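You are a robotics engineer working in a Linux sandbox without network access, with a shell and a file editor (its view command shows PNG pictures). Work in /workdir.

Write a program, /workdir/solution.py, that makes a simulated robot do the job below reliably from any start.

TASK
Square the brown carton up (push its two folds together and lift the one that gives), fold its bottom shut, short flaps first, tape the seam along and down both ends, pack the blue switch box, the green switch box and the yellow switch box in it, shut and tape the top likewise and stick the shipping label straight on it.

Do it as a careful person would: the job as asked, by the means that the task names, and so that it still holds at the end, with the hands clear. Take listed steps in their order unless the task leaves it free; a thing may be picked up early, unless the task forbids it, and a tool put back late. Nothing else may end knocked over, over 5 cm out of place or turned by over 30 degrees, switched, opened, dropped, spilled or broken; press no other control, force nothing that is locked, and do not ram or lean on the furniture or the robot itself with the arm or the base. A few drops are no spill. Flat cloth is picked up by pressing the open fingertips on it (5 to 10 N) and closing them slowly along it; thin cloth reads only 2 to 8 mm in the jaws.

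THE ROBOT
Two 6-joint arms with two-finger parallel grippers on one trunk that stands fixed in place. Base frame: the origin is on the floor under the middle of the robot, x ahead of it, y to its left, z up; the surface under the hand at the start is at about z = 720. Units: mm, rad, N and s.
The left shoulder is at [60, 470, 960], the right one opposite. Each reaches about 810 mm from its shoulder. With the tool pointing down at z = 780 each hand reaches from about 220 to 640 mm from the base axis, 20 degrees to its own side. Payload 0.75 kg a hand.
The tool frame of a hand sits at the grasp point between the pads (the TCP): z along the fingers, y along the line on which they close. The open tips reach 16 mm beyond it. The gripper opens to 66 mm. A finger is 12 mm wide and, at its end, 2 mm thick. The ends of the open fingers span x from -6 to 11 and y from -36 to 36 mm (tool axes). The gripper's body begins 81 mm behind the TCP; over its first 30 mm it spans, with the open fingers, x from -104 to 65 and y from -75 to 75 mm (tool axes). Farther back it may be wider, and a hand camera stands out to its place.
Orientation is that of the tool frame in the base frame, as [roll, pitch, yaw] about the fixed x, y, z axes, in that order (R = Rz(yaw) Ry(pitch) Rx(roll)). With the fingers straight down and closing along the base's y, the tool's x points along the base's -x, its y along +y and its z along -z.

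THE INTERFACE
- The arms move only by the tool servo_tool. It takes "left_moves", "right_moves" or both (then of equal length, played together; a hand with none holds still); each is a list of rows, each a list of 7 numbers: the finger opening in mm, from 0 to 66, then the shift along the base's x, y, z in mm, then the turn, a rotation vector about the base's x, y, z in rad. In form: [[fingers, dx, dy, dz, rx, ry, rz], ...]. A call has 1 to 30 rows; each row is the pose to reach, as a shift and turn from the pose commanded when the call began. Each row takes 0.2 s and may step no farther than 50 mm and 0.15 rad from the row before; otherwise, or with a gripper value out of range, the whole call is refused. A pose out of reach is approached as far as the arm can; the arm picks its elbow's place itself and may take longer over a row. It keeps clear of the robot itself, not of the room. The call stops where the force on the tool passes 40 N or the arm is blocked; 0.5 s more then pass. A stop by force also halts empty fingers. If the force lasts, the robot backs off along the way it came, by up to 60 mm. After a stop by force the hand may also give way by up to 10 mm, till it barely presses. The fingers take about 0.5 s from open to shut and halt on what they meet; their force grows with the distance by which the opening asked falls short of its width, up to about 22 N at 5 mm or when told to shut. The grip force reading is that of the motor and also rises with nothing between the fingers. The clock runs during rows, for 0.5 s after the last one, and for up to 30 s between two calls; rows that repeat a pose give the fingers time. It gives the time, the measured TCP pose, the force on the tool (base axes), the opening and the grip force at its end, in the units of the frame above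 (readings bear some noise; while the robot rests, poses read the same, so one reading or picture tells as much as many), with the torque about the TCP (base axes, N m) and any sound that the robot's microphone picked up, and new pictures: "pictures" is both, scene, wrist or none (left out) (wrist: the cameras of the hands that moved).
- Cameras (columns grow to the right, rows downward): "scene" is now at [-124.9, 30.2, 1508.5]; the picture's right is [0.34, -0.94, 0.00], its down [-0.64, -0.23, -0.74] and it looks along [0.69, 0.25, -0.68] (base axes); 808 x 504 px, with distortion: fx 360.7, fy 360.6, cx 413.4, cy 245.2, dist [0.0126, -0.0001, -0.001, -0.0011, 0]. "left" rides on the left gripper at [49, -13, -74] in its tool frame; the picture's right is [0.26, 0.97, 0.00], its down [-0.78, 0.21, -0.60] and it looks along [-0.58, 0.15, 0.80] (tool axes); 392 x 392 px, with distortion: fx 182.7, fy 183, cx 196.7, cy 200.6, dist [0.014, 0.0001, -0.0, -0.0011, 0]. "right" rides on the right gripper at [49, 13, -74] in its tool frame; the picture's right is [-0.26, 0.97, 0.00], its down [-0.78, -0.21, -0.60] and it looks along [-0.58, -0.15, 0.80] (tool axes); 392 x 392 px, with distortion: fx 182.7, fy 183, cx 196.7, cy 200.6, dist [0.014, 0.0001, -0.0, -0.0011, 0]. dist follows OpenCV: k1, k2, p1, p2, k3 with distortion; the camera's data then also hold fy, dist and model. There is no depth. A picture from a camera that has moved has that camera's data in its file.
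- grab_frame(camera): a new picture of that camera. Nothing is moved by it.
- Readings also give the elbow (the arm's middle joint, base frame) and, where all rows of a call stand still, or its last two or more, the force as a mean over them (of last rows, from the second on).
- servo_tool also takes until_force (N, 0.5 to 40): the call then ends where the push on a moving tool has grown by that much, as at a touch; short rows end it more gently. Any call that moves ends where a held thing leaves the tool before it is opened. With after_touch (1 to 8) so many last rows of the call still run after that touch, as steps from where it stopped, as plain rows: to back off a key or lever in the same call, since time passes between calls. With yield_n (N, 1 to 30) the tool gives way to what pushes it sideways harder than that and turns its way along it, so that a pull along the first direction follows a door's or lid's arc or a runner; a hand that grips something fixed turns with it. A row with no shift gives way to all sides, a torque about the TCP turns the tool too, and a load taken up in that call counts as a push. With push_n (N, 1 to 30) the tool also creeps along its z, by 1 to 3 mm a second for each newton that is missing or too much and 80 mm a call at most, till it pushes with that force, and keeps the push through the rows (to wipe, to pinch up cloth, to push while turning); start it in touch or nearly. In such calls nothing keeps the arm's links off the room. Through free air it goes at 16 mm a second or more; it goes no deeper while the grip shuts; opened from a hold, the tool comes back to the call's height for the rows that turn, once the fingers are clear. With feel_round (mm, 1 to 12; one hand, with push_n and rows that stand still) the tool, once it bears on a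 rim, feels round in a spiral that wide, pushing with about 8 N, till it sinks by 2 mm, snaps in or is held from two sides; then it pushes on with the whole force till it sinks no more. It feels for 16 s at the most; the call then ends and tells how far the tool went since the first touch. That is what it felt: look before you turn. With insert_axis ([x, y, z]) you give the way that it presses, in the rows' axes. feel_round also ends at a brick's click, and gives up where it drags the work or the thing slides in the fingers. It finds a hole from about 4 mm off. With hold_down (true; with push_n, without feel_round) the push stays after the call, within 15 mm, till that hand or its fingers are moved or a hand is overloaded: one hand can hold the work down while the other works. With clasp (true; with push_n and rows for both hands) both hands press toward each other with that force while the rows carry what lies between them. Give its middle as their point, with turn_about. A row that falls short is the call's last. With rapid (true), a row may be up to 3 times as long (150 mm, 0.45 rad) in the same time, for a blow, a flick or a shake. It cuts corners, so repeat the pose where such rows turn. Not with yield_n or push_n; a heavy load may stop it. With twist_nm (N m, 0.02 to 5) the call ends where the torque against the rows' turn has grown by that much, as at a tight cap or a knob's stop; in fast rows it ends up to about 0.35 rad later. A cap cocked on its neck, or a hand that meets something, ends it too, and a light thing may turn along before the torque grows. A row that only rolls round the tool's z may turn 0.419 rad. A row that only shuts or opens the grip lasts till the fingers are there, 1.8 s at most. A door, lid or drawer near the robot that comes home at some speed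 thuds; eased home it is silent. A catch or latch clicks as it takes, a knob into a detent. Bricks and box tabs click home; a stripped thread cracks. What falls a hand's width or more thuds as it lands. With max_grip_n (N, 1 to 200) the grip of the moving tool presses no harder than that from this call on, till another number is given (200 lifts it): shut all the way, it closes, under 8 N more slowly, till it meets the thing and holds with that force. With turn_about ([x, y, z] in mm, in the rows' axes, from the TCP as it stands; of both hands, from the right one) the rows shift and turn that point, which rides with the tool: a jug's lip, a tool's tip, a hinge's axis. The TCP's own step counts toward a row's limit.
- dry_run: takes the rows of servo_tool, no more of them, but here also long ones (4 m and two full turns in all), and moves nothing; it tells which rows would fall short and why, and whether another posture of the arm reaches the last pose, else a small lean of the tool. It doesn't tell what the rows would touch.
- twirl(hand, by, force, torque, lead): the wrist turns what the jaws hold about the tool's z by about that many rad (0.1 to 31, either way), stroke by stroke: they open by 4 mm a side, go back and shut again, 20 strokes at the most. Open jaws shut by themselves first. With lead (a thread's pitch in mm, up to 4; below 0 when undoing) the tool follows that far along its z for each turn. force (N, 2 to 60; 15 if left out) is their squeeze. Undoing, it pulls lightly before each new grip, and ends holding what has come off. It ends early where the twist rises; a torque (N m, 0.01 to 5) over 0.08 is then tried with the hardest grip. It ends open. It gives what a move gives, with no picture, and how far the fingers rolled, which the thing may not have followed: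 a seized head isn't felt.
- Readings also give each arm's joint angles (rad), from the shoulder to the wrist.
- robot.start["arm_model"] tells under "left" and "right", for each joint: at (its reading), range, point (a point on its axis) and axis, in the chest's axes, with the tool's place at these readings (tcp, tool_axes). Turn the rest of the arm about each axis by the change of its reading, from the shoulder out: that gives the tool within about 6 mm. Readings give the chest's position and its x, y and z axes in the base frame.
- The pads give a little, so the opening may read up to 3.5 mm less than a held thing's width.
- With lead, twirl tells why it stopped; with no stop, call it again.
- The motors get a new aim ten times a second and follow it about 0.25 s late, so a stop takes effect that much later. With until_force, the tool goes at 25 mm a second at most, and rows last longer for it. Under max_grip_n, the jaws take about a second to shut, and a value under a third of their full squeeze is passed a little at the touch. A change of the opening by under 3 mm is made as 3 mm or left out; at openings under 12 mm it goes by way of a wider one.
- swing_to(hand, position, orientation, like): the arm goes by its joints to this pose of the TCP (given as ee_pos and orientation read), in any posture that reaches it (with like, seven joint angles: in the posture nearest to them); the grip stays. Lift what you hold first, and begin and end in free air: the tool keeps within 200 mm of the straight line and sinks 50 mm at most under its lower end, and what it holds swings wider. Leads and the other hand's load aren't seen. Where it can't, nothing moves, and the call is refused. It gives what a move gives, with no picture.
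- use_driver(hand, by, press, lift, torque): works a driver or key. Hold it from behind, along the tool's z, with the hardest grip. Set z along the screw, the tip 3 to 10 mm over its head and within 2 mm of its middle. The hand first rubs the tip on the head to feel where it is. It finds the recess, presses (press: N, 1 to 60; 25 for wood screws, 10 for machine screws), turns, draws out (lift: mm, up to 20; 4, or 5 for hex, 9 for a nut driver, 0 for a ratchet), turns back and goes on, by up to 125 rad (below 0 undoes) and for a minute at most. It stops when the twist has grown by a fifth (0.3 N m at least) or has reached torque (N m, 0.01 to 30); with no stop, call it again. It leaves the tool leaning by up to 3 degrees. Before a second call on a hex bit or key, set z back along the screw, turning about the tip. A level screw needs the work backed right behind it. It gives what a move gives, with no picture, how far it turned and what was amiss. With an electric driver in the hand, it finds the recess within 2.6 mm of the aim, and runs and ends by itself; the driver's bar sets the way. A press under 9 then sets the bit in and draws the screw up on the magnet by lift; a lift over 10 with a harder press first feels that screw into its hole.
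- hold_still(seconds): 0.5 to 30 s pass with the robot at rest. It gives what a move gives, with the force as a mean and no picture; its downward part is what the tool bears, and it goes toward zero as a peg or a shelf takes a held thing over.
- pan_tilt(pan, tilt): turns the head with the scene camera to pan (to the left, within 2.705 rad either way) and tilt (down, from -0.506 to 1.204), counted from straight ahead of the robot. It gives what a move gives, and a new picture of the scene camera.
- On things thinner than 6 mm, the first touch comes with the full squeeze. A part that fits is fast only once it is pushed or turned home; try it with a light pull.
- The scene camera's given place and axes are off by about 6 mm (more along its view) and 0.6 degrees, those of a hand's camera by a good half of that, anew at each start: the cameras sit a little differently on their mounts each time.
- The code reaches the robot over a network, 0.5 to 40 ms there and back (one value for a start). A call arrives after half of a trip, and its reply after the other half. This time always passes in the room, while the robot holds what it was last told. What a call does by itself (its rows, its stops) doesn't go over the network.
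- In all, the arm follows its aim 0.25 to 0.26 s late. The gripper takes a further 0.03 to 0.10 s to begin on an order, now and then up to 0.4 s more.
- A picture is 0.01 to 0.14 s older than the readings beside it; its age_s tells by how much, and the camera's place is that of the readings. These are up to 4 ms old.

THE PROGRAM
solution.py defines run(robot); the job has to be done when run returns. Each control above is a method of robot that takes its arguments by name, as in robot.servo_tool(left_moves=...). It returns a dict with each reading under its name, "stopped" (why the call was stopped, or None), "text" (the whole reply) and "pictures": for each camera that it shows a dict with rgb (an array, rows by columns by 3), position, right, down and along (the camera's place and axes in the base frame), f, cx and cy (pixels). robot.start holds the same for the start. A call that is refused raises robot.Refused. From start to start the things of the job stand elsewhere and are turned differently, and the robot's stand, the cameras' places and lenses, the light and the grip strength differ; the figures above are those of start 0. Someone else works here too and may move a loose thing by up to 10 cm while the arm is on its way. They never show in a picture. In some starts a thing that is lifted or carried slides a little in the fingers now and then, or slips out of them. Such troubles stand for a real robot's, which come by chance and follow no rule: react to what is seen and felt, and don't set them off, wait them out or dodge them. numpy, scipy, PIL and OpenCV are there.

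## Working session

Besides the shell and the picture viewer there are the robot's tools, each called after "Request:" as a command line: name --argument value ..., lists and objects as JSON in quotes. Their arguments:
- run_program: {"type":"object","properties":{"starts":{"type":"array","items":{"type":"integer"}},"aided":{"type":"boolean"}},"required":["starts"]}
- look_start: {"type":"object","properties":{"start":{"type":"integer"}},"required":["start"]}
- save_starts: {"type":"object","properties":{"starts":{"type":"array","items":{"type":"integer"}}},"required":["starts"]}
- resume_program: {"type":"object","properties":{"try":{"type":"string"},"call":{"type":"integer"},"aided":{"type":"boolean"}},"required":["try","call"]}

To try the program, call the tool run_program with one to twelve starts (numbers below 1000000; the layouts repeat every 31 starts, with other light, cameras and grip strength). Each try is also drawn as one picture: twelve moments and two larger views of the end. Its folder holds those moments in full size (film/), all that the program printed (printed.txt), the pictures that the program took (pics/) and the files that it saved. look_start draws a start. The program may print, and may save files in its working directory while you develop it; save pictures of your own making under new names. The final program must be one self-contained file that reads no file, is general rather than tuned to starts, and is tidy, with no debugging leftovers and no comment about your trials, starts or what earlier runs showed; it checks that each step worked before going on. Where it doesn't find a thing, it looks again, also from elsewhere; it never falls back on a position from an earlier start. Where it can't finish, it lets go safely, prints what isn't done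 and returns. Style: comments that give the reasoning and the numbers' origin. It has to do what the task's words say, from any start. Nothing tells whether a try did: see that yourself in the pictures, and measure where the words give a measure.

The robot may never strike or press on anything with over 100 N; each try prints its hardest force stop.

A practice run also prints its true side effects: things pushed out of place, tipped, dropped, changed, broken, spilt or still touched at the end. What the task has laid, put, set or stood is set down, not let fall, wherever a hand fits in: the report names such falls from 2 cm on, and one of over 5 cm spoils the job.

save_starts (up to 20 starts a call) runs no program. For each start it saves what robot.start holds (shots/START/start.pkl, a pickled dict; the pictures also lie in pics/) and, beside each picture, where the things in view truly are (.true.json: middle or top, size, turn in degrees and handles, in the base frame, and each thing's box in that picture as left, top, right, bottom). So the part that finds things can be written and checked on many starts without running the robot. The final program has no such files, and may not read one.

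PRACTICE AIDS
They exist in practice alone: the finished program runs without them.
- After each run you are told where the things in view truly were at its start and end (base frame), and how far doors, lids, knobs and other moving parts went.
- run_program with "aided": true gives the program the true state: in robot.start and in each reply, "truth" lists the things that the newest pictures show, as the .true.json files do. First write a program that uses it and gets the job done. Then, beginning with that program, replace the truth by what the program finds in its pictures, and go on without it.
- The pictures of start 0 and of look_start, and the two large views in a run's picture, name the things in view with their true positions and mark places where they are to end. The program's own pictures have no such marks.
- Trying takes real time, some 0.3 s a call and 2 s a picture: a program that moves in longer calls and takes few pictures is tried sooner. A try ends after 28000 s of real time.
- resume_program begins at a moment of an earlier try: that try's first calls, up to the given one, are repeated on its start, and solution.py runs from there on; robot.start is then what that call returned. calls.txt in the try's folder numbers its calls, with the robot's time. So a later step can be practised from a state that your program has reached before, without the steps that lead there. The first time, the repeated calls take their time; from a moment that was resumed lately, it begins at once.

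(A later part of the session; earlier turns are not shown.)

```bash
cd /workdir; cat src/k_tape.py src/l_turn.py
```

```text
# ----------------------------------------------------------------------------------------------
# Taping.  The tape sticks where the roller presses on the seam, and parts when the gun is drawn off.
# ----------------------------------------------------------------------------------------------
# The hand in the gun's frame: the pads flat on the handle, near the roll so that the weight turns it least.
GUN_GRIP = (vec(-75, -26.3, 32), aim(0, 90, 180))
GUN_MASS, GUN_CENTRE = 0.42, vec(-31, -17, 28)     # from the motors' torques with the gun in hand
GUN_BALLS = np.array([(-168, -27, 27, 24), (-125, -27, 27, 24), (68, -45, 28, 40), (100, -55, 28, 33),
                      *[(*(28 * level(k * np.pi / 3) + 28 * Z), 37) for k in range(6)]], float)
# What the hand's camera goes by: the core and the handle's ends; its middle is mirrored in the fingers.
GUN_MARKS = (GUN[1], block("red", (20, 19, 26), (-177, -26.3, 30)), block("red", (16, 19, 26), (-69, -26.3, 30)))
# Lifted flat in a weak grip, the gun droops by up to 55 degrees, so its nose needs this lift to clear the bench.
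NOSE, STEEP, CLEAR = vec(110, -60, 0), 55 * DEG, 200.0
# The roller's way: place along the carton, height over the creases, the gun's lean, and newtons
# toward the left and downward.  Tape sticks from 3 N on.  The lean follows the pressing, since a
# twist of 0.8 N m pries a weak grip open.  The soft arm would hang on a corner, so the roller goes
# right past each one before it presses the next face.
END, TOP, TAIL, PRESS = LENGTH / 2 + CARD + ROLLER_RADIUS, CARD / 2 + ROLLER_RADIUS, 42.0, 5.5
COMING = ((END + 45, -10, 54), (END + 35, -TAIL, 72), (END + 8, -TAIL, 72))
UP_THE_END = ((END, -TAIL, 72, 3, 0), (END, -TAIL, 72, PRESS, 0), (END, -25, 72, PRESS, -1), (END, -2, 72, PRESS, -1),
              (END, TOP + 2, 45, 1.5, 0), (END - 22, TOP + 3, 8, 0, 0), (END - 27, TOP, -5, 1, 6), (0, TOP, -9, 1.5, 6))
DOWN_THE_END = ((-70, TOP, -12, 1.5, 6), (18 - END, TOP, -22, 1.5, 6), (-END - 4, 9, -50, 0, 0), (-END - 4, -5, -74, 0, 0),
                (-END, -7, -74, -3, 0), (-END, -7, -74, -PRESS, 0), (-END, -22, -76, -PRESS, 1), (-END, -TAIL - 4, -76, -PRESS, 1))
LEAVING = ((-END - 25, -TAIL, -76), (-END - 50, 80, -50))
LOWEST_GRIP = 900.0                # the hand hangs 60 mm below this, over the robot's own table


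def held_gun(slide=0.0, sink=0.0, droop=0.0, twist=0.0):
    """The gun's pose in the tool's frame.  It can slide between the pads and droop about their
    lower end, and the fingers give to a twist."""
    R = rot_y(-droop) @ rot_z(twist)
    return compose((vec(slide, 0, sink) + 10 * (Z - R @ Z), R), invert(GUN_GRIP))


def hold_gun(arm, *moves):
    p, R = held_gun(*moves)
    arm.point, arm.load = p + R @ ROLLER, (GUN_MASS, p + R @ GUN_CENTRE)
    arm.held = np.vstack([moved(GUN_BALLS, held_gun(droop=droop)) for droop in (0, STEEP / 2, STEEP)])


def gun_in_hand(job, guesses=((0, 0), (0, 0.3), (0, 0.6), (0, 0.9), (18, 0), (36, 0))):
    """How the gun has moved in the right hand, as that hand's camera sees it: held_gun's
    arguments.  The guesses are of its slide and droop."""
    arm, camera = job.right, job.rig.look("right")

    def scene(x):
        return [(camera, part.posed(compose(arm.pose, held_gun(*x)))) for part in GUN_MARKS]

    fits = [Fit(scene, (slide, 0, droop, 0), (8, 4, 0.15, 0.07), (40, 28, 20, 15, 15), spacing=3) for slide, droop in guesses]
    moves = max(fits, key=lambda fit: (np.abs(fit.misses) < 2.5).sum()).x
    say('      gun',moves/(1,1,DEG,DEG),max(int((np.abs(f.misses) < 2.5).sum()) for f in fits))
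    hold_gun(arm, *moves)
    return moves


def gun_grasp(arm, place, grip):
    """The hand's pose on a gun that lies there, turned a little if the wrist would be at its end."""
    grasp = compose(on_bench(place), grip)
    for turn in (0, 3, -3, 6, -6, 9, -9):
        pose = (grasp[0], rot_z(turn * DEG) @ grasp[1])
        if arm.plan([raised(pose, CLEAR), pose])[1] > 0.03:
            return pose
    raise Failed("the tape gun's place is out of reach")


def take_gun(job):
    """Lift the tape gun; False if it has gone."""
    arm = job.right
    place = job.places["gun"] = job.places["gun"] if "gun" in job.places else job.search("gun", arm)
    grasp = gun_grasp(arm, place, GUN_GRIP)
    job.begin({arm: [(*raised(grasp, 120), 50.0), grasp]})
    for height, speed, doubt in ((50, 150, 6), (0, 60, 2)):
        cameras = [job.rig.look(name) for name in ("right", "scene")[:1 + bool(height)]]
        place = Fit(lambda x: [(camera, part.posed(on_bench(x))) for camera in cameras for part in GUN],
                    place, (doubt, doubt, doubt / 80), (16, 10, 6, 4, 3), spacing=5).x
        say('   gun place',place/(1,1,DEG),[round(filled(cameras[0], part.posed(on_bench(place))),2) for part in GUN[:2]])
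        if min(filled(cameras[0], part.posed(on_bench(place))) for part in GUN[:2]) < 0.6:
            break
        grasp = gun_grasp(arm, place, GUN_GRIP)
        job.move({arm: [raised(grasp, height)]}, speed)
    else:
        if arm.pose[0][2] < arm.target[0][2] + 7:      # else a finger stands on something
            job.rig.grip(arm, 0, rest=2)
    if not 15 < arm.width < 27:
        job.let_go(arm, 50.0)
        job.move({arm: [raised(grasp, 120)]})
        job.note("gun", find_gun(job.rig.look("right")))
        return False
    if job.gun_home is None:
        job.gun_home = place
    del job.places["gun"]
    hold_gun(arm)
    job.back_off(arm, CLEAR, 80)
    return True


def straighten_gun(job):
    """Undo a droop: with the gun's nose on the bench the hand tips over till it is square to the gun
    again.  So steep, the weight has too little lever to turn it, and it is kept so from then on."""
    arm, paths = job.right, []
    for x, y in ((490, -540), (490, -620), (540, -520), (450, -580)):
        R = rot_z(heading(shoulder("right") - vec(x, y, 0)))
        spot = vec(x, y, BENCH + (rot_y(STEEP) @ (GUN_GRIP[0] - NOSE))[2])
        paths.append([(spot + up * Z, R @ rot_y(tip) @ GUN_GRIP[1])
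                      for up, tip in ((35, 0), (0, 0), (0, STEEP), (20, STEEP + 0.17), (80, STEEP + 0.3))])
    path = job.best(arm, paths, "bench")
    job.begin({arm: path})
    job.move({arm: path[1:]}, 110)


def put_gun_back(job):
    """Over its place, the gun is laid down about its nose, however far it droops."""
    arm = job.right
    slide, sink, droop, twist = gun_in_hand(job)
    down = gun_grasp(arm, job.gun_home, invert(held_gun(slide, sink, 0, twist) if droop < 0.3 else held_gun()))
    job.begin({arm: [raised(down, CLEAR + max(slide, 0)), down]})
    nose, droop = compose(on_bench(job.gun_home), (NOSE, np.eye(3)))[0], gun_in_hand(job)[2] + slide / 100
    axis = level(job.gun_home[2] + SQUARE)
    arc = [(nose + from_rotvec(axis * angle) @ (down[0] - nose), down[1]) for angle in np.linspace(np.clip(droop, 0.1, 1.2), 0.08, 5)]
    job.move({arm: [raised(arc[0], 12)] + arc}, 90)
    job.move({arm: [down]}, 30, rest=1)
    job.let_go(arm, 50.0)
    job.places["gun"] = job.gun_home
    job.back_off(arm, -100 * arm.target[1][:, 2])
    job.note("gun", find_gun(job.rig.look("right")))


def gun_returned(job):
    """One step toward having the gun where it was found; True once it is seen there."""
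    if job.right.load or ("gun" not in job.places or not gun_at_home(job)) and take_gun(job):
        put_gun_back(job)
    return "gun" in job.places and gun_at_home(job)


def gun_at_home(job):
    off = job.places["gun"] - job.gun_home
    say('   gun home',off[:2],wrap(off[2])/DEG)
    return norm(off[:2]) < 25 and abs(wrap(off[2])) < 15 * DEG


def rolling(carton, held, x, height, lean, *_):
    """The hand whose gun has its roller there."""
    roller, reach = carton.at(x, 0, height)[2], (ROLLER - GUN_GRIP[0])[:2]
    least = heading(reach) - np.arccos(np.clip((LOWEST_GRIP - roller) / norm(reach), -1, 1))
    most = heading(ROLLER) + np.arccos(np.clip((BENCH + 60 - roller) / norm(ROLLER[:2]), -1, 1))     # the roll over the bench
    lean = np.clip(lean * DEG, least, most)
    front = -Z * np.cos(lean) - X * np.sin(lean)
    R = np.column_stack([front, np.cross(-Y, front), -Y])
    return compose(compose(carton.pose, (vec(x, 0, LONG_CREASE + height) - R @ ROLLER, R)), invert(held))


def steadying(carton, skew, height=0.0):
    """The left hand, shut, on the back flap beside the tape's way; skewed out of the gun's way."""
    return hand_at(carton.at(-88, 60, CARD / 2 + height), aim(carton.place[2] / DEG - skew, 25), 0.0, TIP_LOWEST)


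def hold_down(job):
    """Press the left hand on the flaps again, unless it is still there."""
    path = [holding(job.carton, -95, 0, 50), holding(job.carton, -68, 0, 6), holding(job.carton, -68, 0)]
    if norm(job.left.target[0] - path[-1][0]) > 15:
        job.begin({job.left: path})
        job.move({job.left: path[1:2]}, 120)
        job.move({job.left: path[2:]}, 30, push={job.left: -HOLD * Z}, rest=1)


def ready_gun(job):
    """Bring the gun before the carton; how it sits in the fingers, or None if it had to be laid down."""
    for attempt in range(4):
        moves = slide, _, droop, _ = gun_in_hand(job)
        if abs(droop) > 9 * DEG:
            straighten_gun(job)
        elif abs(slide) > 12:
            break
        elif attempt:
            return moves
        job.begin({job.right: [rolling(job.carton, held_gun(), *stage) for stage in COMING + UP_THE_END + DOWN_THE_END + LEAVING]})
    put_gun_back(job)


def run_tape(job, harder):
    """One pass of the gun, with the left hand holding the flaps before and after.  The tape is
    heard to rip off its roll every 20 or 40 mm and to snap where the roller loses the carton, so
    this tells whether it went on in one piece."""
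    left, right, sounds = job.left, job.right, job.rig.sounds
    moves = ready_gun(job)
    if moves is None:
        return False
    carton, fit = refit([job.rig.look()], job.carton)
    say('   refit',carton.place/(1,1,DEG),fit.share)
    job.carton = carton = carton if fit.share > 0.3 else job.carton
    held, (middle, R) = held_gun(*moves), carton.pose
    job.move({right: [rolling(carton, held, *stage) for stage in COMING]}, 80)

    def roll(stages):
        nonlocal held
        heard, off = len(sounds), 0.0
        for x, height, lean, leftward, downward in stages:
            push = R @ vec(-leftward, 0, -downward) * harder     # the left hand pushes back, or the light carton would slide
            job.move({right: [rolling(carton, held, x + off, height, lean)], left: [left.target]}, 50,
                     push={right: push, left: -0.6 * push * (1, 1, 0) - HOLD * Z})
            if abs(leftward) > 2:      # the fingers give, and the wall is where the roller meets it
                held = held_gun(*gun_in_hand(job, [moves[::2]]))
                off = np.clip((compose(right.pose, (right.point, np.eye(3)))[0] - middle) @ R[:, 0] - x, -12, 12)
            p,Q=right.pose; say('      ',(x,height,lean),(p+Q@right.point-carton.at(0,0,0))@R,right.force@R,sounds[heard:])
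        return sounds[heard:].count("rip") >= 4 and "snap" not in sounds[heard:]

    if not roll(UP_THE_END):
        job.move({right: [raised(right.target, 110)], left: [left.target]}, 100, push={left: -HOLD * Z})
        return False
    held = held_gun(*gun_in_hand(job, [moves[::2]]))
    skew = next((skew for skew in (36, 33, 30, 27) if left.plan([left.target, steadying(carton, skew)])[1] > 0.02), 24)
    job.move({left: [holding(carton, -68, 0, 15), steadying(carton, skew, 25), steadying(carton, skew, 6)]}, 100)
    job.move({left: [steadying(carton, skew)]}, 30, push={left: -HOLD * Z}, rest=1)
    whole = roll(DOWN_THE_END)
    job.move({right: [rolling(carton, held, *stage) for stage in LEAVING], left: [left.target] * 2}, 100, push={left: -HOLD * Z})
    job.back_off(left, 40)
    return whole


def tape_contrast(camera, carton, line):
    """By how much, at the least, the seam's line is more orange or, with its gloss, brighter than
    the card beside it at these places and heights.  Tape makes that 0.25 or more, bare card under 0.08."""
    points = np.array([[carton.at(x, y, height) for y in (-12, -7, 7, 12, -50, -42, 42, 50)] for x, height in line])
    orange, bright = (np.median(v[:, :4], 1) - np.median(v[:, 4:], 1)
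                      for v in (camera.at("hue", points).sum(-1), np.log(camera.at("light", points) + 8)))
    say('   tape',camera.name,np.round(100*(orange + 2 * np.maximum(bright, 0))).astype(int))
    return (orange + 2 * np.maximum(bright, 0)).min()


def taped(job):
    """Does the head see tape all along the seam, and each hand down its end of the carton?"""
    job.park()
    carton = job.find_carton(within=40.0, turn=8)
    contrasts = [tape_contrast(job.rig.look(), carton, [(x, CARD / 2) for x in range(-100, 101, 20)])]
    for arm in job.rig.arms:
        s = -SIDE[arm.side]
        job.begin({arm: job.best(arm, [
            [hand_at(carton.at(s * (LENGTH / 2 + out), -4 * s * skew, 130), aim(carton.place[2] / DEG + 90 + 90 * s - skew, dip), OPEN, CAMERA_AT)]
            for out, dip in ((160, 60), (120, 70)) for skew in (0, 12, -12, 25, -25)])})
        contrasts.append(tape_contrast(job.rig.look(arm.side), carton, [(s * (LENGTH / 2 + CARD), -down) for down in (8, 16, 24, 32)]))
        job.park(arm)
    return min(contrasts) > 0.14
# ----------------------------------------------------------------------------------------------
# Turning the carton over.  It is clasped by its end walls and laid on its back, then stood up again.
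# ----------------------------------------------------------------------------------------------
LYING = vec(430, -200, -90 * DEG)          # turned from WORK, so that the right wrist bends less
CLASP = 7.0        # N: the carton weighs 1 N, and a fingertip sinks into its card from about 10 N


def clasping(arm, frame, roll, dip, gap=0.0):
    """A shut hand on its end wall, nearly square to it, since only the fingers' very ends have
    friction.  The spot is one from which the carton would hang back down, so it ends on its back
    whether it turns with the fingertips or swings between them."""
    s = SIDE[arm.side]
    return (*compose(frame, hand_at(vec(-s * (LENGTH / 2 + CARD + gap), -56, -12), rot_x(roll * DEG) @ aim(90 - 90 * s, dip))), 0.0)


def lay_down(job):
    carton = job.carton
    goal = Carton("lying", LYING).changed(flaps=Carton("upright", WORK).flaps)
    start, frames = carton.pose, []
    for k in np.linspace(0, 1, 7):         # the back flap's edge, its lowest, stays 18 mm over the bench
        place = carton.place + k * (LYING - carton.place)
        height = 18 + (LONG_CREASE + FLAP) * np.cos(k * SQUARE) + (WIDTH / 2 + CARD) * np.sin(k * SQUARE)
        frames.append(compose(on_bench(place, height), (np.zeros(3), rot_x(-k * SQUARE))))
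    down = raised(frames[-1], -18)
    paths = {arm: job.best(arm, [
        [raised(clasping(arm, start, roll, dip, 40), 30), clasping(arm, start, roll, dip, 14),
         *(clasping(arm, frame, roll, dip) for frame in (start, *frames, down)),
         clasping(arm, down, roll, dip, 14), raised(clasping(arm, down, roll, dip, 45), 40)]
        for dip in dips for roll in (45, 30, 60, 15, 75)], "carton") for arm, dips in ((job.left, (8, 0, 15)), (job.right, (15, 8, 20)))}
    job.begin(paths)
    if not job.carton_stayed():
        return

    def go(first, last, newtons, speed, **options):
        job.move({arm: path[first:last] for arm, path in paths.items()}, speed, **options,
                 push={arm: SIDE[arm.side] * newtons * start[1][:, 0] for arm in paths})

    go(1, 2, 0, 100)
    for newtons in (2, CLASP):
        go(2, 3, newtons, 30, rest=1)
    go(3, 6, CLASP, 70)
    go(6, -3, CLASP, 70)
    go(-3, -2, CLASP, 30, rest=1)
    go(-3, -2, 2, 30)
    go(-2, None, 0, 80)
    job.carton = goal
```

```bash
cd /workdir; cat src/m_pack.py src/n_label.py
```

```text
# ----------------------------------------------------------------------------------------------
# The switch boxes.  A box's frame lies under its middle, x along it; a grip is the hand in that frame.
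# ----------------------------------------------------------------------------------------------
BOX_MASS = 0.2
BOX_BALLS = np.array([(x, 0, BOX[2] / 2, 38) for x in (-38, 0, 38)])
FLOOR = 2 * CARD + 0.5             # of the carton, over the bench


def box_grip(dip, ahead=0.0):
    return hand_at(vec(ahead, 0, BOX[2] - 19), aim(0, dip))


# Only at this slant does the hand fit between the long flaps: its camera then ends 110 mm before
# the fingertips and its mount 35 mm beyond them, so the box is held that far beyond its middle.
PACKING_GRIP = box_grip(60, 30)
PLAIN_GRIPS = [box_grip(dip) for dip in (80, 65, 50)] + [box_grip(65, ahead) for ahead in (-36, 30)]
OFF_MIDDLE = 27.0                  # the gripper, 154 mm wide, gets no nearer to an end of the carton
RELAY = vec(350, 20)               # where both hands get at a box with ease
SLOT = 76.0                        # the room that a box needs with the fingers beside it


def reaching(place, grip, opening=OPEN):
    """The hand's way down onto a box at this place."""
    grasp = compose(on_bench(place), grip)
    return [(*raised(grasp, height), opening) for height in (110, 35, 0)]


def way_to_box(job, arm, place, grips, obstacles):
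    """The best way down to a box that stands there: its merit, the grip, and the place end for end as it
    suits.  The fingers count as closed on it, as their slanted backs just nudge a close neighbour aside."""
    options = [(min(job.merit(arm, reaching(spot, grip, BOX[1]), obstacles), AMPLE), grip, spot)
               for grip in grips for spot in (place, place + np.pi * Z)]
    return max(options, key=lambda option: option[0])


def take_box(job, arm, colour, grip):
    """Lift the box; its place, or None if it has gone."""
    place = way_to_box(job, arm, job.places[colour], [grip], job.things(colour))[2]
    job.begin({arm: reaching(place, grip)})
    for stage, speed in ((1, 150), (2, 50)):
        camera = job.rig.look(arm.side)
        place = Fit(lambda x: [(camera, box_shape(colour, x))], place, (5, 5, 0.06), (14, 9, 6, 4), spacing=4).x
        say('   box',colour,place/(1,1,DEG),round(filled(camera, box_shape(colour, place)),2))
        if filled(camera, box_shape(colour, place)) < 0.7:
            break
        job.move({arm: [reaching(place, grip)[stage]]}, speed)
    else:
        if arm.pose[0][2] < arm.target[0][2] + 7:      # else a finger stands on something
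            job.rig.grip(arm, 0, rest=2)
    if not BOX[2] - 6 < arm.width < BOX[1] + 5:
        job.let_go(arm)
        job.move({arm: reaching(place, grip)[:1]})
        job.note(colour, find_box(job.rig.look(arm.side), colour))
        return None
    del job.places[colour]
    p, R = invert(grip)
    arm.load, arm.held = (BOX_MASS, p + R @ (BOX[2] / 2 * Z)), moved(BOX_BALLS, (p, R))
    job.back_off(arm, 100, 100)
    return place


def set_box_down(job, arm, colour, place, grip):
    path = reaching(place, grip, 0.0)
    job.begin({arm: path})
    job.move({arm: [raised(path[2], 15)]})
    job.move({arm: path[2:]}, 30, push={arm: -1 * Z}, rest=1)
    job.let_go(arm)
    job.places[colour] = place
    job.back_off(arm, 90)


def place_for_box(job, colour, reserved):
    """An arm, its grip, and a place to which it can bring the box, clear of the reserved balls; or
    None.  Best is one from which the right hand can pack it, else one that the left can come back to."""
    standing = Carton("upright", WORK).shape()
    now, later, others = job.things(colour), joined(job.things(colour, "carton"), standing), joined(*job.shapes(colour), standing)
    holds = sorted(((way_to_box(job, arm, job.places[colour], [grip], now)[0], arm, grip)
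                    for grip in PLAIN_GRIPS for arm in (job.right, job.left)), key=lambda hold: -hold[0])
    holds = [hold[1:] for hold in holds if hold[0] > min(holds[0][0] - 2, 3)]
    # The bench's near edge and its sides may lie close, but what stands on it shows how far it goes.
    across = np.concatenate([shape.centres[:, 1] + s * np.abs(shape.axes[:, 1]).sum(1) for shape in job.shapes() for s in (1, -1)])
    spots = []
    for x, y in sorted(((x, y) for x in range(320, 680, 20) for y in range(-600, 400, 20)), key=lambda s: norm(s - RELAY)):
        for turn in (0, -30, 30, -60, 60, 90):
            spot = vec(x, y, heading(vec(x, y) - shoulder("right")[:2]) + turn * DEG)
            balls = placed(BOX_BALLS, spot)
            if across.min() + 26 < balls[:, 1].min() and balls[:, 1].max() < across.max() - 26:
                spots.append((min([clearance(balls, others)] + [gap_between(balls, zone) + 6 for zone in reserved]), spot))
    for need, direct in ((AMPLE - 1, True), (3, True), (3, False))[:2 + len(reserved)]:
        for spot in (spot for room, spot in spots if room > need):
            if not direct or way_to_box(job, job.right, spot, [PACKING_GRIP], later)[0] > need:
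                for arm, grip in holds:
                    merit, _, place = way_to_box(job, arm, spot, [grip], now if direct else joined(now, later))
                    if merit > need and (direct or arm is job.left):
                        return arm, grip, place
    return None


def shift_box(job, colour, *reserved):
    """Set the box down in a better place; False if there is none."""
    plan = place_for_box(job, colour, reserved)
    say('   shift',colour,job.places[colour]/(1,1,DEG),plan and (plan[0].side,plan[2]/(1,1,DEG)))
    if plan:
        arm, grip, place = plan
        carry_box(job, arm, colour, grip, lambda: set_box_down(job, arm, colour, place, grip))
    return bool(plan)


def carry_box(job, arm, colour, grip, deliver):
    """Take the box and deliver it; if that goes wrong, it goes back where it stood."""
    source = take_box(job, arm, colour, grip)
    try:
        if source is not None:
            deliver()
    except Failed:
        job.withdraw(arm)
        if arm.load:
            set_box_down(job, arm, colour, source, grip)


def in_carton(carton, x, y):
    """The place of a box that lies across the carton."""
    return vec(*carton.at(x, y, 0)[:2], carton.place[2] + SQUARE)


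def look_inside(job):
    """For each box in the carton, from where to where it reaches along the carton."""
    arm, carton = job.right, job.carton
    R = aim(carton.place[2] / DEG + 90, 98)
    job.begin({arm: [(*hand_at(carton.at(0, -35, 205), R, local=CAMERA_AT), OPEN)]})
    camera, (p, R), inside = job.rig.look("right"), carton.pose, {}
    for colour in BOXES:
        place = find_box(camera, colour, FLOOR)
        if place is not None:
            x, y, _ = (on_bench(place)[0] - p) @ R
            half = np.abs(level(place[2] - carton.place[2])) @ BOX / 2
            if abs(x) < LENGTH / 2 and abs(y) < WIDTH / 2:
                inside[colour] = (x - half, x + half)
            say('   inside',colour,np.round((x,y,half)))
    return inside


def free_span(inside):
    """The stretch of the carton's floor without a box on it that the hand can best get at."""
    ends = [-LENGTH / 2, *np.ravel(sorted(inside.values())), LENGTH / 2]
    return max(zip(ends[::2], ends[1::2]), key=lambda span: np.ptp(np.clip(span, -65, 65)))


def make_room(job, low, high):
    """Push the boxes to the carton's ends with the backs of the fingers."""
    arm, carton = job.right, job.carton

    def pushing(x, height, opening):
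        return (*compose(on_bench(in_carton(carton, x, 12), FLOOR + height + 7), box_grip(68, 17)), opening)

    start = np.clip((low + high) / 2, -24, 24)
    job.begin({arm: [pushing(start, 170, 0.0), pushing(start, 0, 0.0)]})
    if not job.carton_stayed():
        return
    job.move({arm: [pushing(start, 130, 0.0), pushing(start, 32, 0.0)]}, 120)
    job.move({arm: [pushing(start, 0, 0.0)]}, 60)
    for edge, x in ((low, -18), (high, 18)):
        if abs(edge) < 50:
            # Opened at a stroke, the fingers would knock the box over.
            job.move({arm: [pushing(start + k * (x - start), 0, arm.opening + k * (OPEN - arm.opening))
                            for k in np.linspace(0.2, 1, 5)]}, 40, rest=1)
            start = x
    job.move({arm: [pushing(start / 2, 30, OPEN), pushing(start / 2, 170, OPEN)]}, 120)


def put_in(job, x):
    arm, carton = job.right, job.carton

    def carrying(y, height, opening=0.0):
        return (*compose(on_bench(in_carton(carton, x, y), FLOOR + height), PACKING_GRIP), opening)

    job.begin({arm: [carrying(2, 225), carrying(12, 0)]})
    if not job.carton_stayed():
        raise Jammed("the carton has been moved")
    job.move({arm: [carrying(2, 160), carrying(12, 110), carrying(12, 12)]}, 100)
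    job.move({arm: [carrying(12, 0)]}, 30, push={arm: -1 * Z}, rest=1)
    job.let_go(arm, 62.0)
    job.move({arm: [carrying(12, 38, 62.0), carrying(12, 170, 62.0), carrying(12, 200, 62.0)]}, 120)


def pack_next(job):
    """One step toward a packed carton; True once all the boxes are seen to lie in it."""
    job.look_round()
    job.find_carton(flaps=UPPER_FLAPS, within=40.0, turn=8)
    inside = look_inside(job) if set(BOXES) - set(job.places) else {}
    waiting = [colour for colour in BOXES if colour not in inside]
    if not waiting:
        return True
    colour, (low, high) = waiting[0], free_span(inside)
    # The first box goes toward the left end, the second toward the right, the last between them.
    x = np.clip((-OFF_MIDDLE, OFF_MIDDLE, (low + high) / 2)[len(inside)], -OFF_MIDDLE, OFF_MIDDLE)
    if min(x - low, high - x) < SLOT / 2:
        make_room(job, low, high)
    elif colour not in job.places:
        job.places[colour] = job.search(colour)
    elif way_to_box(job, job.right, job.places[colour], [PACKING_GRIP], job.things(colour))[0] > 2:
        carry_box(job, job.right, colour, PACKING_GRIP, lambda: put_in(job, x))
    elif not shift_box(job, colour):
        raise Failed(f"the {colour} box is out of reach")
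    return False
# ----------------------------------------------------------------------------------------------
# The label.  Its near end sticks out of the feeder by 20 mm, where the left hand pinches it.
# ----------------------------------------------------------------------------------------------
BITE = 11.0
LABEL_OFF_SEAM = 35.0              # it then lies on one flap, along the seam, 10 mm from the edge


def on_label(place, height, skew, roll, opening, back=0.0):
    """The left hand at the near end of a label.  It dips by the slant of its fingers' backs."""
    point = vec(*place[:2], height) + (BITE - LABEL[0] / 2) * level(place[2]) - back * level(place[2] + skew * DEG)
    return hand_at(point, aim(place[2] / DEG + skew, 26, roll), opening)


def peeling(place, *grip):
    return [on_label(place, FEEDER_TOP + height, *grip, opening, back) for height, opening, back in
            ((80, 24, 45), (3, 24, 35), (0, 24, 0), (15, 0, 0), (40, 0, 10), (150, 0, 35))]


def laying(place, top, *grip):
    """The label droops, so its far end touches first, and sticks; the hand then sinks round that end."""
    return [on_label(place, top + height, *grip, opening, back) for height, opening, back in
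            ((120, 0, -4), (75, 0, -4), (48, 0, -4), (10, 0, 3), (12, 14, 3), (13, 14, 40), (70, 14, 80))]


def pressing(place, top, x, height=0.0):
    """The right hand's fingertips across the label."""
    return hand_at(vec(*place[:2], top + height) + x * level(place[2]), aim(place[2] / DEG, 90), 50.0)


def label_place(carton, side):
    return vec(*carton.at(0, side * LABEL_OFF_SEAM, 0)[:2], carton.place[2])


def label_seen(job, place, height, skew=0.0, droop=0.0):
    """The place of the label as the right hand's camera sees it from above, or None.  Its near end is
    so high, and it droops along the fingers; what counts is its far edge, which sticks first."""
    spot = vec(*place[:2], height + 175) + 25 * level(place[2])
    job.begin({job.right: [hand_at(spot, aim(place[2] / DEG, 103), OPEN, CAMERA_AT)]})
    camera, hinge = job.rig.look("right"), vec(BITE - LABEL[0] / 2, 0, 0)

    def shape(x):
        return block("white", LABEL, -hinge).posed(
            compose(on_bench(x, height - BENCH), (hinge, from_rotvec(x[3] * level(skew * DEG + SQUARE)))))

    fit = Fit(lambda x: [(camera, shape(x))], (*place, droop), (8, 8, 0.15, 0.01 + droop / 5), (30, 20, 12, 8, 5), spacing=4)
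    label = shape(fit.x)
    angle = heading(label.axes[0][:, 1]) - SQUARE
    seen = vec(*(label.centres[0] + label.axes[0][:, 0] - (LABEL[0] / 2 - 20 * droop) * level(angle))[:2], place[2] + wrap(angle - place[2]))
    say('   label',place/(1,1,DEG),fit.x/(1,1,DEG,DEG),seen/(1,1,DEG),round(fit.share,2),round(filled(camera,label),2))
    return seen if fit.share > 0.4 and filled(camera, label) > 0.8 else None


def stick_label(job):
    job.look_round()
    left, right, carton = job.left, job.right, job.find_carton(within=40.0, turn=8)
    source, top = job.places["label"], carton.at(0, 0, CARD / 2)[2]
    options = []
    for skew in (0, 15, -15, 30, -30):
        for roll in (90, -90):
            peel = job.merit(left, peeling(source, skew, roll), job.things("label"))
            for side in (1, -1):
                lay = job.merit(left, laying(label_place(carton, side), top, skew, roll), job.things("carton"))
                options.append((min(peel, lay, AMPLE) - 0.01 * abs(skew), side, (skew, roll)))
    _, side, grip = max(options, key=lambda option: option[0])
    say('   plan',_,side,grip)
    job.begin({left: peeling(source, *grip)})
    camera = job.rig.look("left")
    source = Fit(lambda x: [(camera, LABEL_SHAPE.posed(on_bench(x)))], source, (4, 4, 0.04), (12, 8, 5, 3), spacing=4).x
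    say('   source',job.places['label']/(1,1,DEG),source/(1,1,DEG),filled(camera, LABEL_SHAPE.posed(on_bench(source))))
    if filled(camera, LABEL_SHAPE.posed(on_bench(source))) < 0.7:
        return False
    path = peeling(source, *grip)
    job.move({left: path[1:2]}, 100)
    job.move({left: path[2:3]}, 40)
    job.rig.grip(left, 0, rest=2)
    job.move({left: path[3:5]}, 30)
    job.move({left: path[5:]}, 80)
    p, R = compose(invert(path[2][:2]), on_bench(source, FEEDER_TOP - BENCH - 15))
    left.held = [(*(p + R @ vec(x, 0, 0)), 40) for x in (-10, 30)]

    goal = label_place(carton, side)
    job.begin({left: laying(goal, top, *grip)})
    job.move({left: laying(goal, top, *grip)[1:2]}, 80)
    left.held = ()
    seen = label_seen(job, goal, top + 75, grip[0], 0.55)
    if seen is None:
        raise Jammed("the label is not in the hand")
    aimed = 2 * goal - seen
    path = laying(aimed, top, *grip)
    job.move({left: path[1:2]}, 40)
    job.move({left: path[2:4]}, 25)
    job.move({right: [pressing(goal, top, 25, 70), pressing(goal, top, 25, 8)]}, 100)
    job.move({right: [pressing(goal, top, 25)]}, 30, push={right: -10 * Z}, rest=1)
    job.move({left: path[4:5]}, 30, rest=1)
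    job.move({left: path[5:6]}, 30)
    job.move({left: path[6:]}, 100)
    for x in (48, 0, -25, -48):
        job.move({right: [raised(right.target, 10), pressing(goal, top, x, 10)]}, 80)
        job.move({right: [pressing(goal, top, x)]}, 30, push={right: -10 * Z}, rest=1)
    job.back_off(right, 70)
    seen = label_seen(job, goal, top)
    if seen is None or abs(wrap(seen[2] - goal[2])) > 10 * DEG:
        print("The label does not seem to lie straight on the carton.")
    return True
```

```bash
cd /workdir; cat src/o_room.py src/p_run.py; cat dev/harness.py
```

```text
# ----------------------------------------------------------------------------------------------
# Making room.  The flat carton lies hemmed in, or askew, or too far off for the left hand, so it
# is slid to where both hands can get at its folds, and boxes in the way are set aside.
# ----------------------------------------------------------------------------------------------
HANDY = vec(390, -160, -87 * DEG)          # where both arms are stiffest along the carton
NEAREST = 348                              # x of its middle; nearer, it would overhang the bench too far
SLIDING = 6.0                              # N on each hand
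BENCH_FRICTION = 0.4


def footprint(length, width):
    """Points that fill a rectangle just over the bench, as balls of no size."""
    return np.array([(u, v, 20, 0) for u in np.linspace(-length / 2, length / 2, 13) for v in np.linspace(-width / 2, width / 2, 9)])


FLAT_PRINT = footprint(LENGTH + WIDTH, 2 * (LONG_CREASE + FLAP))
OPEN_PRINT = footprint(LENGTH + 30, 2 * (LONG_CREASE + FLAP))


def apart(a, b):
    """How far a corner of the flat carton moves from one place to the other, roughly."""
    return norm((b - a) * (1, 1, 230))


def between(*places, step=25.0):
    return np.vstack([np.linspace(a, b, 2 + int(apart(a, b) / step)) for a, b in zip(places, places[1:])])


def plan_room(job):
    """The places through which to slide the carton (none, if it lies well); the boxes that have to go,
    each with whether it blocks that slide; and balls that fill all the room that is needed."""
    start = job.carton.place
    things = {name: bulk_of(name, place) for name, place in job.places.items()}
    hands = np.vstack([hand_balls(pose[:2], OPEN) for stage in fold_stages(job, np.zeros(3))[1:] for pose in stage.values()]) - (0, 0, BENCH, 0)
    hands = hands[hands[:, 2] - hands[:, 3] < 95]
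    at_start = {name: clearance(placed(FLAT_PRINT, start), shape) for name, shape in things.items()}

    def needed(goal):
        return np.vstack([placed(hands, goal), placed(OPEN_PRINT, *between(goal, WORK, step=80)[:-1])])

    def cost(goal, way):
        """1 for a slide, 3 for each box to be moved, and more for each thing that is passed closely."""
        total = bool(way) + apart(goal, HANDY) / 250 + sum(map(apart, [start] + way, way)) / 500
        swept = placed(FLAT_PRINT, *between(start, *way)) if way else placed(FLAT_PRINT, goal)
        for name, shape in things.items():
            room = clearance(needed(goal) if name in BOXES else placed(hands, goal), shape) + (0 if way else 6)
            room = min(room, clearance(swept, shape) + max(12 - at_start[name], 0))
            squeeze_ = max(14 - room, 0) / 5 if room > 6 else 30 - room
            total += min(squeeze_, 3) if name in BOXES else squeeze_
        return total

    def in_reach(goal):                    # the rising flaps must also miss the robot's table
        return clearance(placed(footprint(340, 262), goal), FURNITURE) > 4 and \
            all(job.merit(arm, path, FURNITURE) > AMPLE for arm, path in together(*fold_stages(job, goal)).items())

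    handy = abs(start[2] - HANDY[2]) < 22 * DEG and in_reach(start)
    best = (cost(start, []) if handy else np.inf, start, [])
    goals = [vec(x, y, angle * DEG) for x in range(NEAREST, 470, 12) for y in range(-280, -80, 12) for angle in range(-105, -69, 5)]
    for least, goal in sorted(((cost(goal, []) + 1 + apart(start, goal) / 500, goal) for goal in goals), key=lambda g: g[0]):
        if least >= best[0]:
            break
        if apart(start, goal) > 8 and in_reach(goal):
            turning = [vec(*spot[:2] + shift, angle) for spot in (start, goal) for shift in ((0, 0), (40, 0), (-40, 0), (0, 40), (0, -40))
                       for angle in (start[2], goal[2])]
            ways = [[goal]] + [[a, b, goal] for a, b in zip(turning[::2], turning[1::2])
                               if abs(goal[2] - start[2]) > 15 * DEG and a[0] >= min(start[0], NEAREST)]
            best = min(best, *((cost(goal, way), goal, way) for way in ways), key=lambda b: b[0])
    total, goal, way = best
    say('   room',round(total,1),start/(1,1,DEG),[w/(1,1,DEG) for w in way])
    if total > 20:
        raise Failed("there is no room to square the carton up")
    swept = placed(FLAT_PRINT, *between(start, *way)) if way else placed(FLAT_PRINT, goal)
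    boxes = {name: clearance(swept, things[name]) <= min(6, at_start[name] - 6) for name in BOXES if name in things}
    boxes = {name: on_way for name, on_way in boxes.items() if on_way or clearance(needed(goal), things[name]) <= 6 * bool(way)}
    return way, boxes, np.vstack([swept, needed(goal), placed(OPEN_PRINT, WORK, LYING)])


def pressing_on(arm, spot, dip, skew, place, height=0.0):
    """A shut hand on this spot of the flat carton, skewed so far from pointing away from its shoulder."""
    p, R = on_bench(place, np.interp(spot[0], (-190, -30), (7.7, 13.4)) + height)      # its folded walls gape a little
    point = p + R @ vec(*spot, 0)
    return hand_at(point, aim(heading(point - shoulder(arm.side)) / DEG + skew, dip), 0.0, TIP_LOWEST)


def pressing_ways(job, arm, places):
    """Spots by which this hand can take the carton along, each with its worth and the hand's path."""
    obstacles, ways = job.things("carton", "bench"), []
    for spot in [vec(u, v) for u in (-170, -135, -85, 0, 85, 135, 170) for v in (0, -60, 60, -110, 110)]:
        for dip, skew in ((80, 0), (72, 0), (72, 30), (72, -30), (65, 0), (65, 30), (65, -30), (60, 0)):
            path = [pressing_on(arm, spot, dip, skew, *stage) for stage in ((places[0], 70), (places[0], 12), *zip(places), (places[-1], 60))]
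            # Nearer to the robot than 280 the carton may overhang the bench.
            if all(pose[0][0] > 280 and joint_room(inverse(arm.side, *pose[:2])) > 0.08 for pose in path) and job.merit(arm, path, obstacles) > 5:
                ways.append((spot, 3 * dip - 0.3 * abs(spot[1]), path))     # steep fingers grip best, and walls are firmer than flaps
                break
    return ways


def sliding_paths(job, places):
    """For each hand, a way onto the carton, along with it and off it; None if there is none."""
    lefts = pressing_ways(job, job.left, places)
    pairs = [(min(norm(a - b), 260) + worth_a + worth_b, left, right)       # only hands far apart can turn it
             for b, worth_b, right in (pressing_ways(job, job.right, places) if lefts else ()) for a, worth_a, left in lefts if norm(a - b) > 150]
    for _, left, right in sorted(pairs, key=lambda pair: -pair[0]):
        if all(gap_between(arm_balls(job.left, inverse("left", *a[:2]), 0), arm_balls(job.right, inverse("right", *b[:2]), 0)) > 15
               for a, b in zip(left, right)):
            return {job.left: left, job.right: right}
    return None


def slide(job, way):
    """Slide the flat carton through these places, or as far as one setting of the hands allows."""
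    places = between(job.carton.place, *way, step=45)
    paths = next(filter(None, (sliding_paths(job, places[:count]) for count in range(len(places), 1, -1))), None)
    if paths is None:                      # too far off for one hand: the other draws it nearer, unturned
        places = between(places[0], vec(*way[-1][:2], places[0][2]), step=45)
        ways = [(worth - norm(spot), arm, path) for arm in job.rig.arms for spot, worth, path in pressing_ways(job, arm, places)]
        if not ways:
            raise Failed("the flat carton is out of the hands' reach")
        paths = dict([max(ways, key=lambda w: w[0])[1:]])
    count = min(map(len, paths.values())) - 3
    say('   slide',count,'of',len(places),*[(np.round(p[2][0]),round(np.arcsin(-p[2][1][2,2])/DEG)) for p in paths.values()])
    job.begin(paths)
    if not job.carton_stayed():
        return
    down = {arm: -SLIDING * Z for arm in paths}
    job.move({arm: path[1:2] for arm, path in paths.items()}, 100)
    job.move({arm: path[2:3] for arm, path in paths.items()}, 30, push=down, rest=1)
    # Each millimetre by which the card is not where it was thought would change the push by 3 N.
    paths = {arm: [raised(pose, arm.pose[0][2] - arm.target[0][2]) for pose in path] for arm, path in paths.items()}
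    for n in range(3, count + 2):
        steps = {arm: path[n][0] - path[n - 1][0] for arm, path in paths.items()}
        job.move({arm: path[n:n + 1] for arm, path in paths.items()}, 60,
                 push={arm: down[arm] + BENCH_FRICTION * SLIDING * step / max(norm(step), 5) for arm, step in steps.items()})
    job.move({arm: [arm.target] for arm in paths}, push=down, rest=1)
    job.move({arm: path[-1:] for arm, path in paths.items()}, 80)
    job.carton = Carton("lying", places[count - 1], FOLDED)


def room_made(job):
    """One step toward room for squaring up; True once there is that room."""
    way, boxes, reserved = plan_room(job)
    if not any(shift_box(job, colour, reserved) for colour in boxes):
        if any(boxes.values()) or (boxes and not way):
            raise Failed("there is no room for the boxes")
        if way:
            slide(job, way)
    return not (boxes or way)
# ----------------------------------------------------------------------------------------------
# The job.  Each step begins with a look at how things stand, so it can be repeated till it is done.
# ----------------------------------------------------------------------------------------------
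def repeat(job, step, tries, *arms):
    """Call the step till it tells that it is done.  After a mishap these arms, or both, withdraw."""
    trouble = "it did not work"
    for attempt in range(tries):
        try:
            if step(attempt):
                return
        except Failed as error:
            trouble = error
            say('   TROUBLE',error)
            job.withdraw(*arms)
    raise Failed(trouble)


def get_bearings(job):
    job.places = survey(job.rig)
    job.carton = Carton("lying", job.places.pop("carton"), FOLDED)
    for name in (*BOXES, "gun", "label"):
        if name not in job.places:
            job.places[name] = job.search(name)


def open_carton(job):
    bites = itertools.cycle(BITES)

    def step(_):
        camera = job.look_round()
        if job.carton.corner < 8 * DEG:
            place = find_flat_carton(camera)
            if place is None:
                raise Failed("the flat carton is not to be seen")
            job.carton = Carton("lying", place, FOLDED)
            if not room_made(job):
                return False
        else:
            job.find_carton(corners=CORNERS, within=80.0, turn=16)
        return square_up(job, next(bites))

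    repeat(job, step, 20)


def see_stance(job, *stances):
    """Look which of these stances the carton has; the one that it should have is tried first."""
    camera = job.look_round()
    for within, turn in ((60.0, 16), (220.0, 88)):
        for stance in sorted(stances, key=lambda s: s != job.carton.stance):
            guess = job.carton.changed(stance=stance)
            shut = max(guess.flaps) > SQUARE / 2           # taped flaps keep it square
            found = find_carton(camera, guess, None if shut else CORNERS[-3:], UPPER_FLAPS * (guess.flaps < SQUARE / 2), within, turn)
            if found:
                job.carton = found
                return stance
    raise Failed("the carton is not to be seen as it should be")


def set_up(job, stance):
    """Stand the lying carton up where it is to be worked on."""
    def step(_):
        if see_stance(job, "lying", stance) == stance:
            return True
        stand_up(job, stance)

    repeat(job, step, 5)


def turn_over(job):
    def step(_):
        job.look_round()
        job.find_carton(within=40.0, turn=8)
        if job.carton.stance == "lying":
            return True
        lay_down(job)

    repeat(job, step, 4)
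    set_up(job, "upright")


def shut_flaps(job):
    def step(_):
        job.look_round()
        job.find_carton(flaps=UPPER_FLAPS, within=40.0, turn=8)
        if fold_short_flaps(job):
            fold_long_flaps(job)
            return True

    repeat(job, step, 3)


def tape_seam(job):
    def one_pass(attempt):
        if not job.right.load:
            repeat(job, lambda _: take_gun(job), 4, job.right)
        hold_down(job)
        return run_tape(job, 1 + 0.1 * attempt)

    for _ in range(2):
        job.gun_home = None
        repeat(job, one_pass, 5, job.right)
        job.park(job.left)
        repeat(job, lambda _: gun_returned(job), 4)
        if taped(job):
            return
    print("The tape was heard to go on, but is not seen all along the seam.")


STEPS = (("finding the things", get_bearings),
         ("squaring the carton up", open_carton),
         ("standing it bottom up", lambda job: set_up(job, "inverted")),
         ("folding the bottom shut", shut_flaps),
         ("taping the bottom", tape_seam),
         ("turning the carton over", turn_over),
         ("packing the boxes", lambda job: repeat(job, lambda _: pack_next(job), 24)),
         ("folding the top shut", shut_flaps),
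         ("taping the top", tape_seam),
         ("sticking the label on", lambda job: repeat(job, lambda _: stick_label(job), 3)))


def leave_off(job):
    """Put down what is held and get the hands clear, as far as that can be done."""
    for action in (job.withdraw, lambda: job.right.load and put_gun_back(job), job.park):
        try:
            action()
        except (Failed, job.rig.robot.Refused) as error:
            print(f"While clearing away: {error}.")


def work(job, first=0):
    for number, (name, step) in list(enumerate(STEPS))[first:]:
        say('== STEP',number,name,'call',job.rig.n)
        try:
            step(job)
        except (Failed, job.rig.robot.Refused) as error:
            say('GAVE UP',error)
            print(f"Stopped, because {error}.  Not done: {', '.join(name for name, _ in STEPS[number:])}.")
            if job.carton:
                leave_off(job)
            return
    job.park()


def run(robot):
    work(Job(Rig(robot)))
import pickle as _pk, glob as _glob, os as _os, time as _time, traceback as _tb, sys as _sys
np.set_printoptions(suppress=True,precision=1,linewidth=220)
def say(*a):
    with open('log.txt','a') as f: print(*a,file=f)
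def _where():
    fs=[f.name for f in _tb.extract_stack()[:-2] if f.filename.endswith('solution.py')]
    fs=[f for f in fs if f not in('play','move','swing','run','main','call','grip','<module>','<lambda>','<listcomp>','<dictcomp>','look')]
    return '.'.join(fs[-2:])
def _plain(o):
    if isinstance(o,Carton): return ('Carton',dict(o.__dict__))
    return o
def _unplain(o):
    if isinstance(o,tuple) and len(o)==2 and isinstance(o[0],str) and o[0]=='Carton':
        c=Carton('lying',(0,0,0)); c.__dict__.update(o[1]); return c
    return o
def _find_resume(st):
    key=lambda r:np.r_[r['time_s']/50,r['left_joint angles'],r['right_joint angles']]; best=(9e9,)
    for d in sorted(_glob.glob('/workdir/runs/*'))[-90:]:
        if _os.path.exists(d+'/idx.txt'):
            for row in np.loadtxt(d+'/idx.txt',ndmin=2):
                e=np.abs(row[1:]-key(st)).sum()
                if (e<best[0]-1e-3 or e<best[0]+1e-6 and d==best[1]) and _os.path.exists(f'{d}/state_{int(row[0]):03d}.pkl'): best=(e,d,int(row[0]))
    say('match',round(best[0],4)); return best[1:]
class DevRig(Rig):
    def __init__(s,robot):
        super().__init__(robot); s.n=0; s.mem={}; s.truth={}; s.t0=_time.time(); s.job=Job(s); s.last=s.lastw=''
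        s.note(robot.start)
        s.first=0
        if robot.start['time_s']>0:
            d,s.n=_find_resume(robot.start); say('resumed',d,s.n)
            arms,s.head,s.mem=_pk.load(open(f'{d}/state_{s.n:03d}.pkl','rb'))
            for a,e in zip(s.arms,arms): a.__dict__.update(e)
            s.job.__dict__.update({k:_unplain(v) for k,v in s.mem.get('job',{}).items()})
            s.first=([0]+[int(l.split()[2]) for l in open(d+'/log.txt') if l.startswith('== STEP') and int(l.split()[-1])<=s.n])[-1]
    def note(s,r):
        for t in r.get('truth') or []: s.truth[t['name'].replace('brown carton','c').replace(' switch box','')]=dict(t,n=s.n)
    def state(s):
        s.mem['job']={k:_plain(v) for k,v in s.job.__dict__.items() if k not in('rig','left','right')}
        return ([{k:v for k,v in a.__dict__.items() if k!='rig'} for a in s.arms],s.head,s.mem)
    def save(s): _pk.dump(s.state(),open(f'state_{s.n:03d}.pkl','wb'))
    def call(s,name,**kw):
        s.save(); r=super().call(name,**kw); s.n+=1; s.last=r['text'] if name=='servo_tool' else s.last; s.note(r); s.reply=r
        rec={k:v for k,v in r.items() if k not in('pictures',)}; rec.update(n=s.n,what=name,where=_where(),reading={k:v for k,v in s.reading.items() if k not in('pictures','text','truth','arm_model')})
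        rec['cams']={c:{k:v for k,v in p.items() if k!='rgb'} for c,p in (r.get('pictures') or {}).items()}
        for c,p in (r.get('pictures') or {}).items(): cv2.imwrite(f'c{s.n:03d}_{c}.png',p['rgb'][:,:,::-1])
        with open('idx.txt','a') as f: print(s.n,s.reading['time_s']/50,*s.reading['left_joint angles'],*s.reading['right_joint angles'],file=f)
        with open('log.pkl','ab') as f: _pk.dump(rec,f)
        for l in r['text'].split('\n'):
            if 'heard' in l or 'short' in l or 'left the' in l: say(f'   !{s.n}',l[:160])
        if name=='grab_frame' and r.get('truth') and 'survey' not in rec['where'] and 'take_views' not in rec['where']: s.brief(kw['camera'])
        return r
    def brief(s,cam):
        t={k:v for k,v in s.truth.items() if v['n']==s.n}; f=lambda k:('%.0f'%t[k]['now'] if k in t else '?')
        w=[t[k]['now'] if 'back' not in k else 180-t[k]['now'] for k in ('c left wall','c right wall','c back wall') if k in t]
        b=t.get('c'); m=[(vec(*t[a]['centre'])+t[c]['centre'])/2 for a,c in (('c','c back wall'),('c left wall','c right wall')) if a in t and c in t]
        say(f'   T#{s.n}',*['%.0f'%v for v in w[:1]],'b',*[f(f'c {q} bottom flap') for q in('front','left','back','right')],'t',*[f(f'c {q} top flap') for q in('front','left','back','right')],'@',*(['%.0f'%v for v in m[0]] if m else '?'),('y%.0f t%s'%(b['yaw'],b['tilt'])) if b else '',('| label %s y%s t%s'%tuple(t['shipping label'].get(k) for k in('centre','yaw','tilt'))) if 'shipping label' in t and 'label' in s.lastw else '')
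    def play(s,rows,*a,**kw):
        ok=super().play(rows,*a,**kw); w=s.lastw=_where()
        line=f"#{s.n} {w[-14:]} "
        for arm in sorted(rows,key=lambda a:a.side):
            p,R=arm.pose; t,T=arm.target
            f=lambda v:' '.join('%.0f'%x for x in v)
            line+=f"{arm.side[0].upper()} {f(arm.tip)} e {f(p-t)} a{norm(to_rotvec(R@T.T))/DEG:.0f} F {f(arm.force)} w{arm.width:.0f} | "
        for arm,steps in rows.items():
            o=[b for b in s.arms if b is not arm][0]; oth=[bulk_of(k,v) for k,v in s.job.places.items()]
            c=min(clearance(arm_balls(arm,q),joined(FURNITURE,BENCH_TOP)) for q,_ in steps); g=min(gap_between(arm_balls(arm,q),arm_balls(o,rows[o][i][0] if o in rows else o.goal)) for i,(q,_) in enumerate(steps))
            t=min(clearance(arm_balls(arm,q),joined(*oth)) for q,_ in steps) if oth and not any(k in w for k in('box','gun','label','let_go')) else 99
            if min(c,g,t)<ROOM: say(f'   tight {s.n} {w[-20:]} {arm.side[0]} furn {c:.0f} arms {g:.0f} things {t:.0f}')
        if not ok or not (w.endswith('travel') or 'take_views' in w or 'survey' in w): say(line,(s.reply['stopped'] or '')[:90])
        s.save()
        if SPY and any(k in w for k in SPY) and not w.endswith('travel') and not w.endswith('begin'): s.look()
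        return ok
    def T(s,*names):
        for k,t in sorted(s.truth.items()):
            if any(n in k for n in names): say('     ',k,t['n'],t.get('centre'),t.get('yaw'),t.get('tilt'))
SPY=(); ROOM=-3
_fc=find_carton
def find_carton(*a,**k):
    f=_fc(*a,**k); say('     found',None if f is None else f'{f.stance} {f.place/(1,1,DEG)} corner {f.corner/DEG:.0f} flaps {np.round(f.flaps[:4]/DEG)} share {f.share:.2f}'); return f
def run(robot):
    rig=DevRig(robot)
    try: main(rig,rig.job)
    except Exception:
        say('\n'.join(l.replace('  File ','').split('solution.py')[-1] for l in _tb.format_exc().split('\n')[3:] if l[:4]!='    '))
    rig.save(); say('calls',rig.n,'sim',round(rig.reading['time_s']),'real',round(_time.time()-rig.t0),'cpu',round(_time.process_time()))
def qs(goals): say('   q',*[f"{a.side[0]}{np.round(inverse(a.side,*g[:2],a.goal),2).tolist() if inverse(a.side,*g[:2],a.goal) is not None else None}" for a,g in goals.items()])
```

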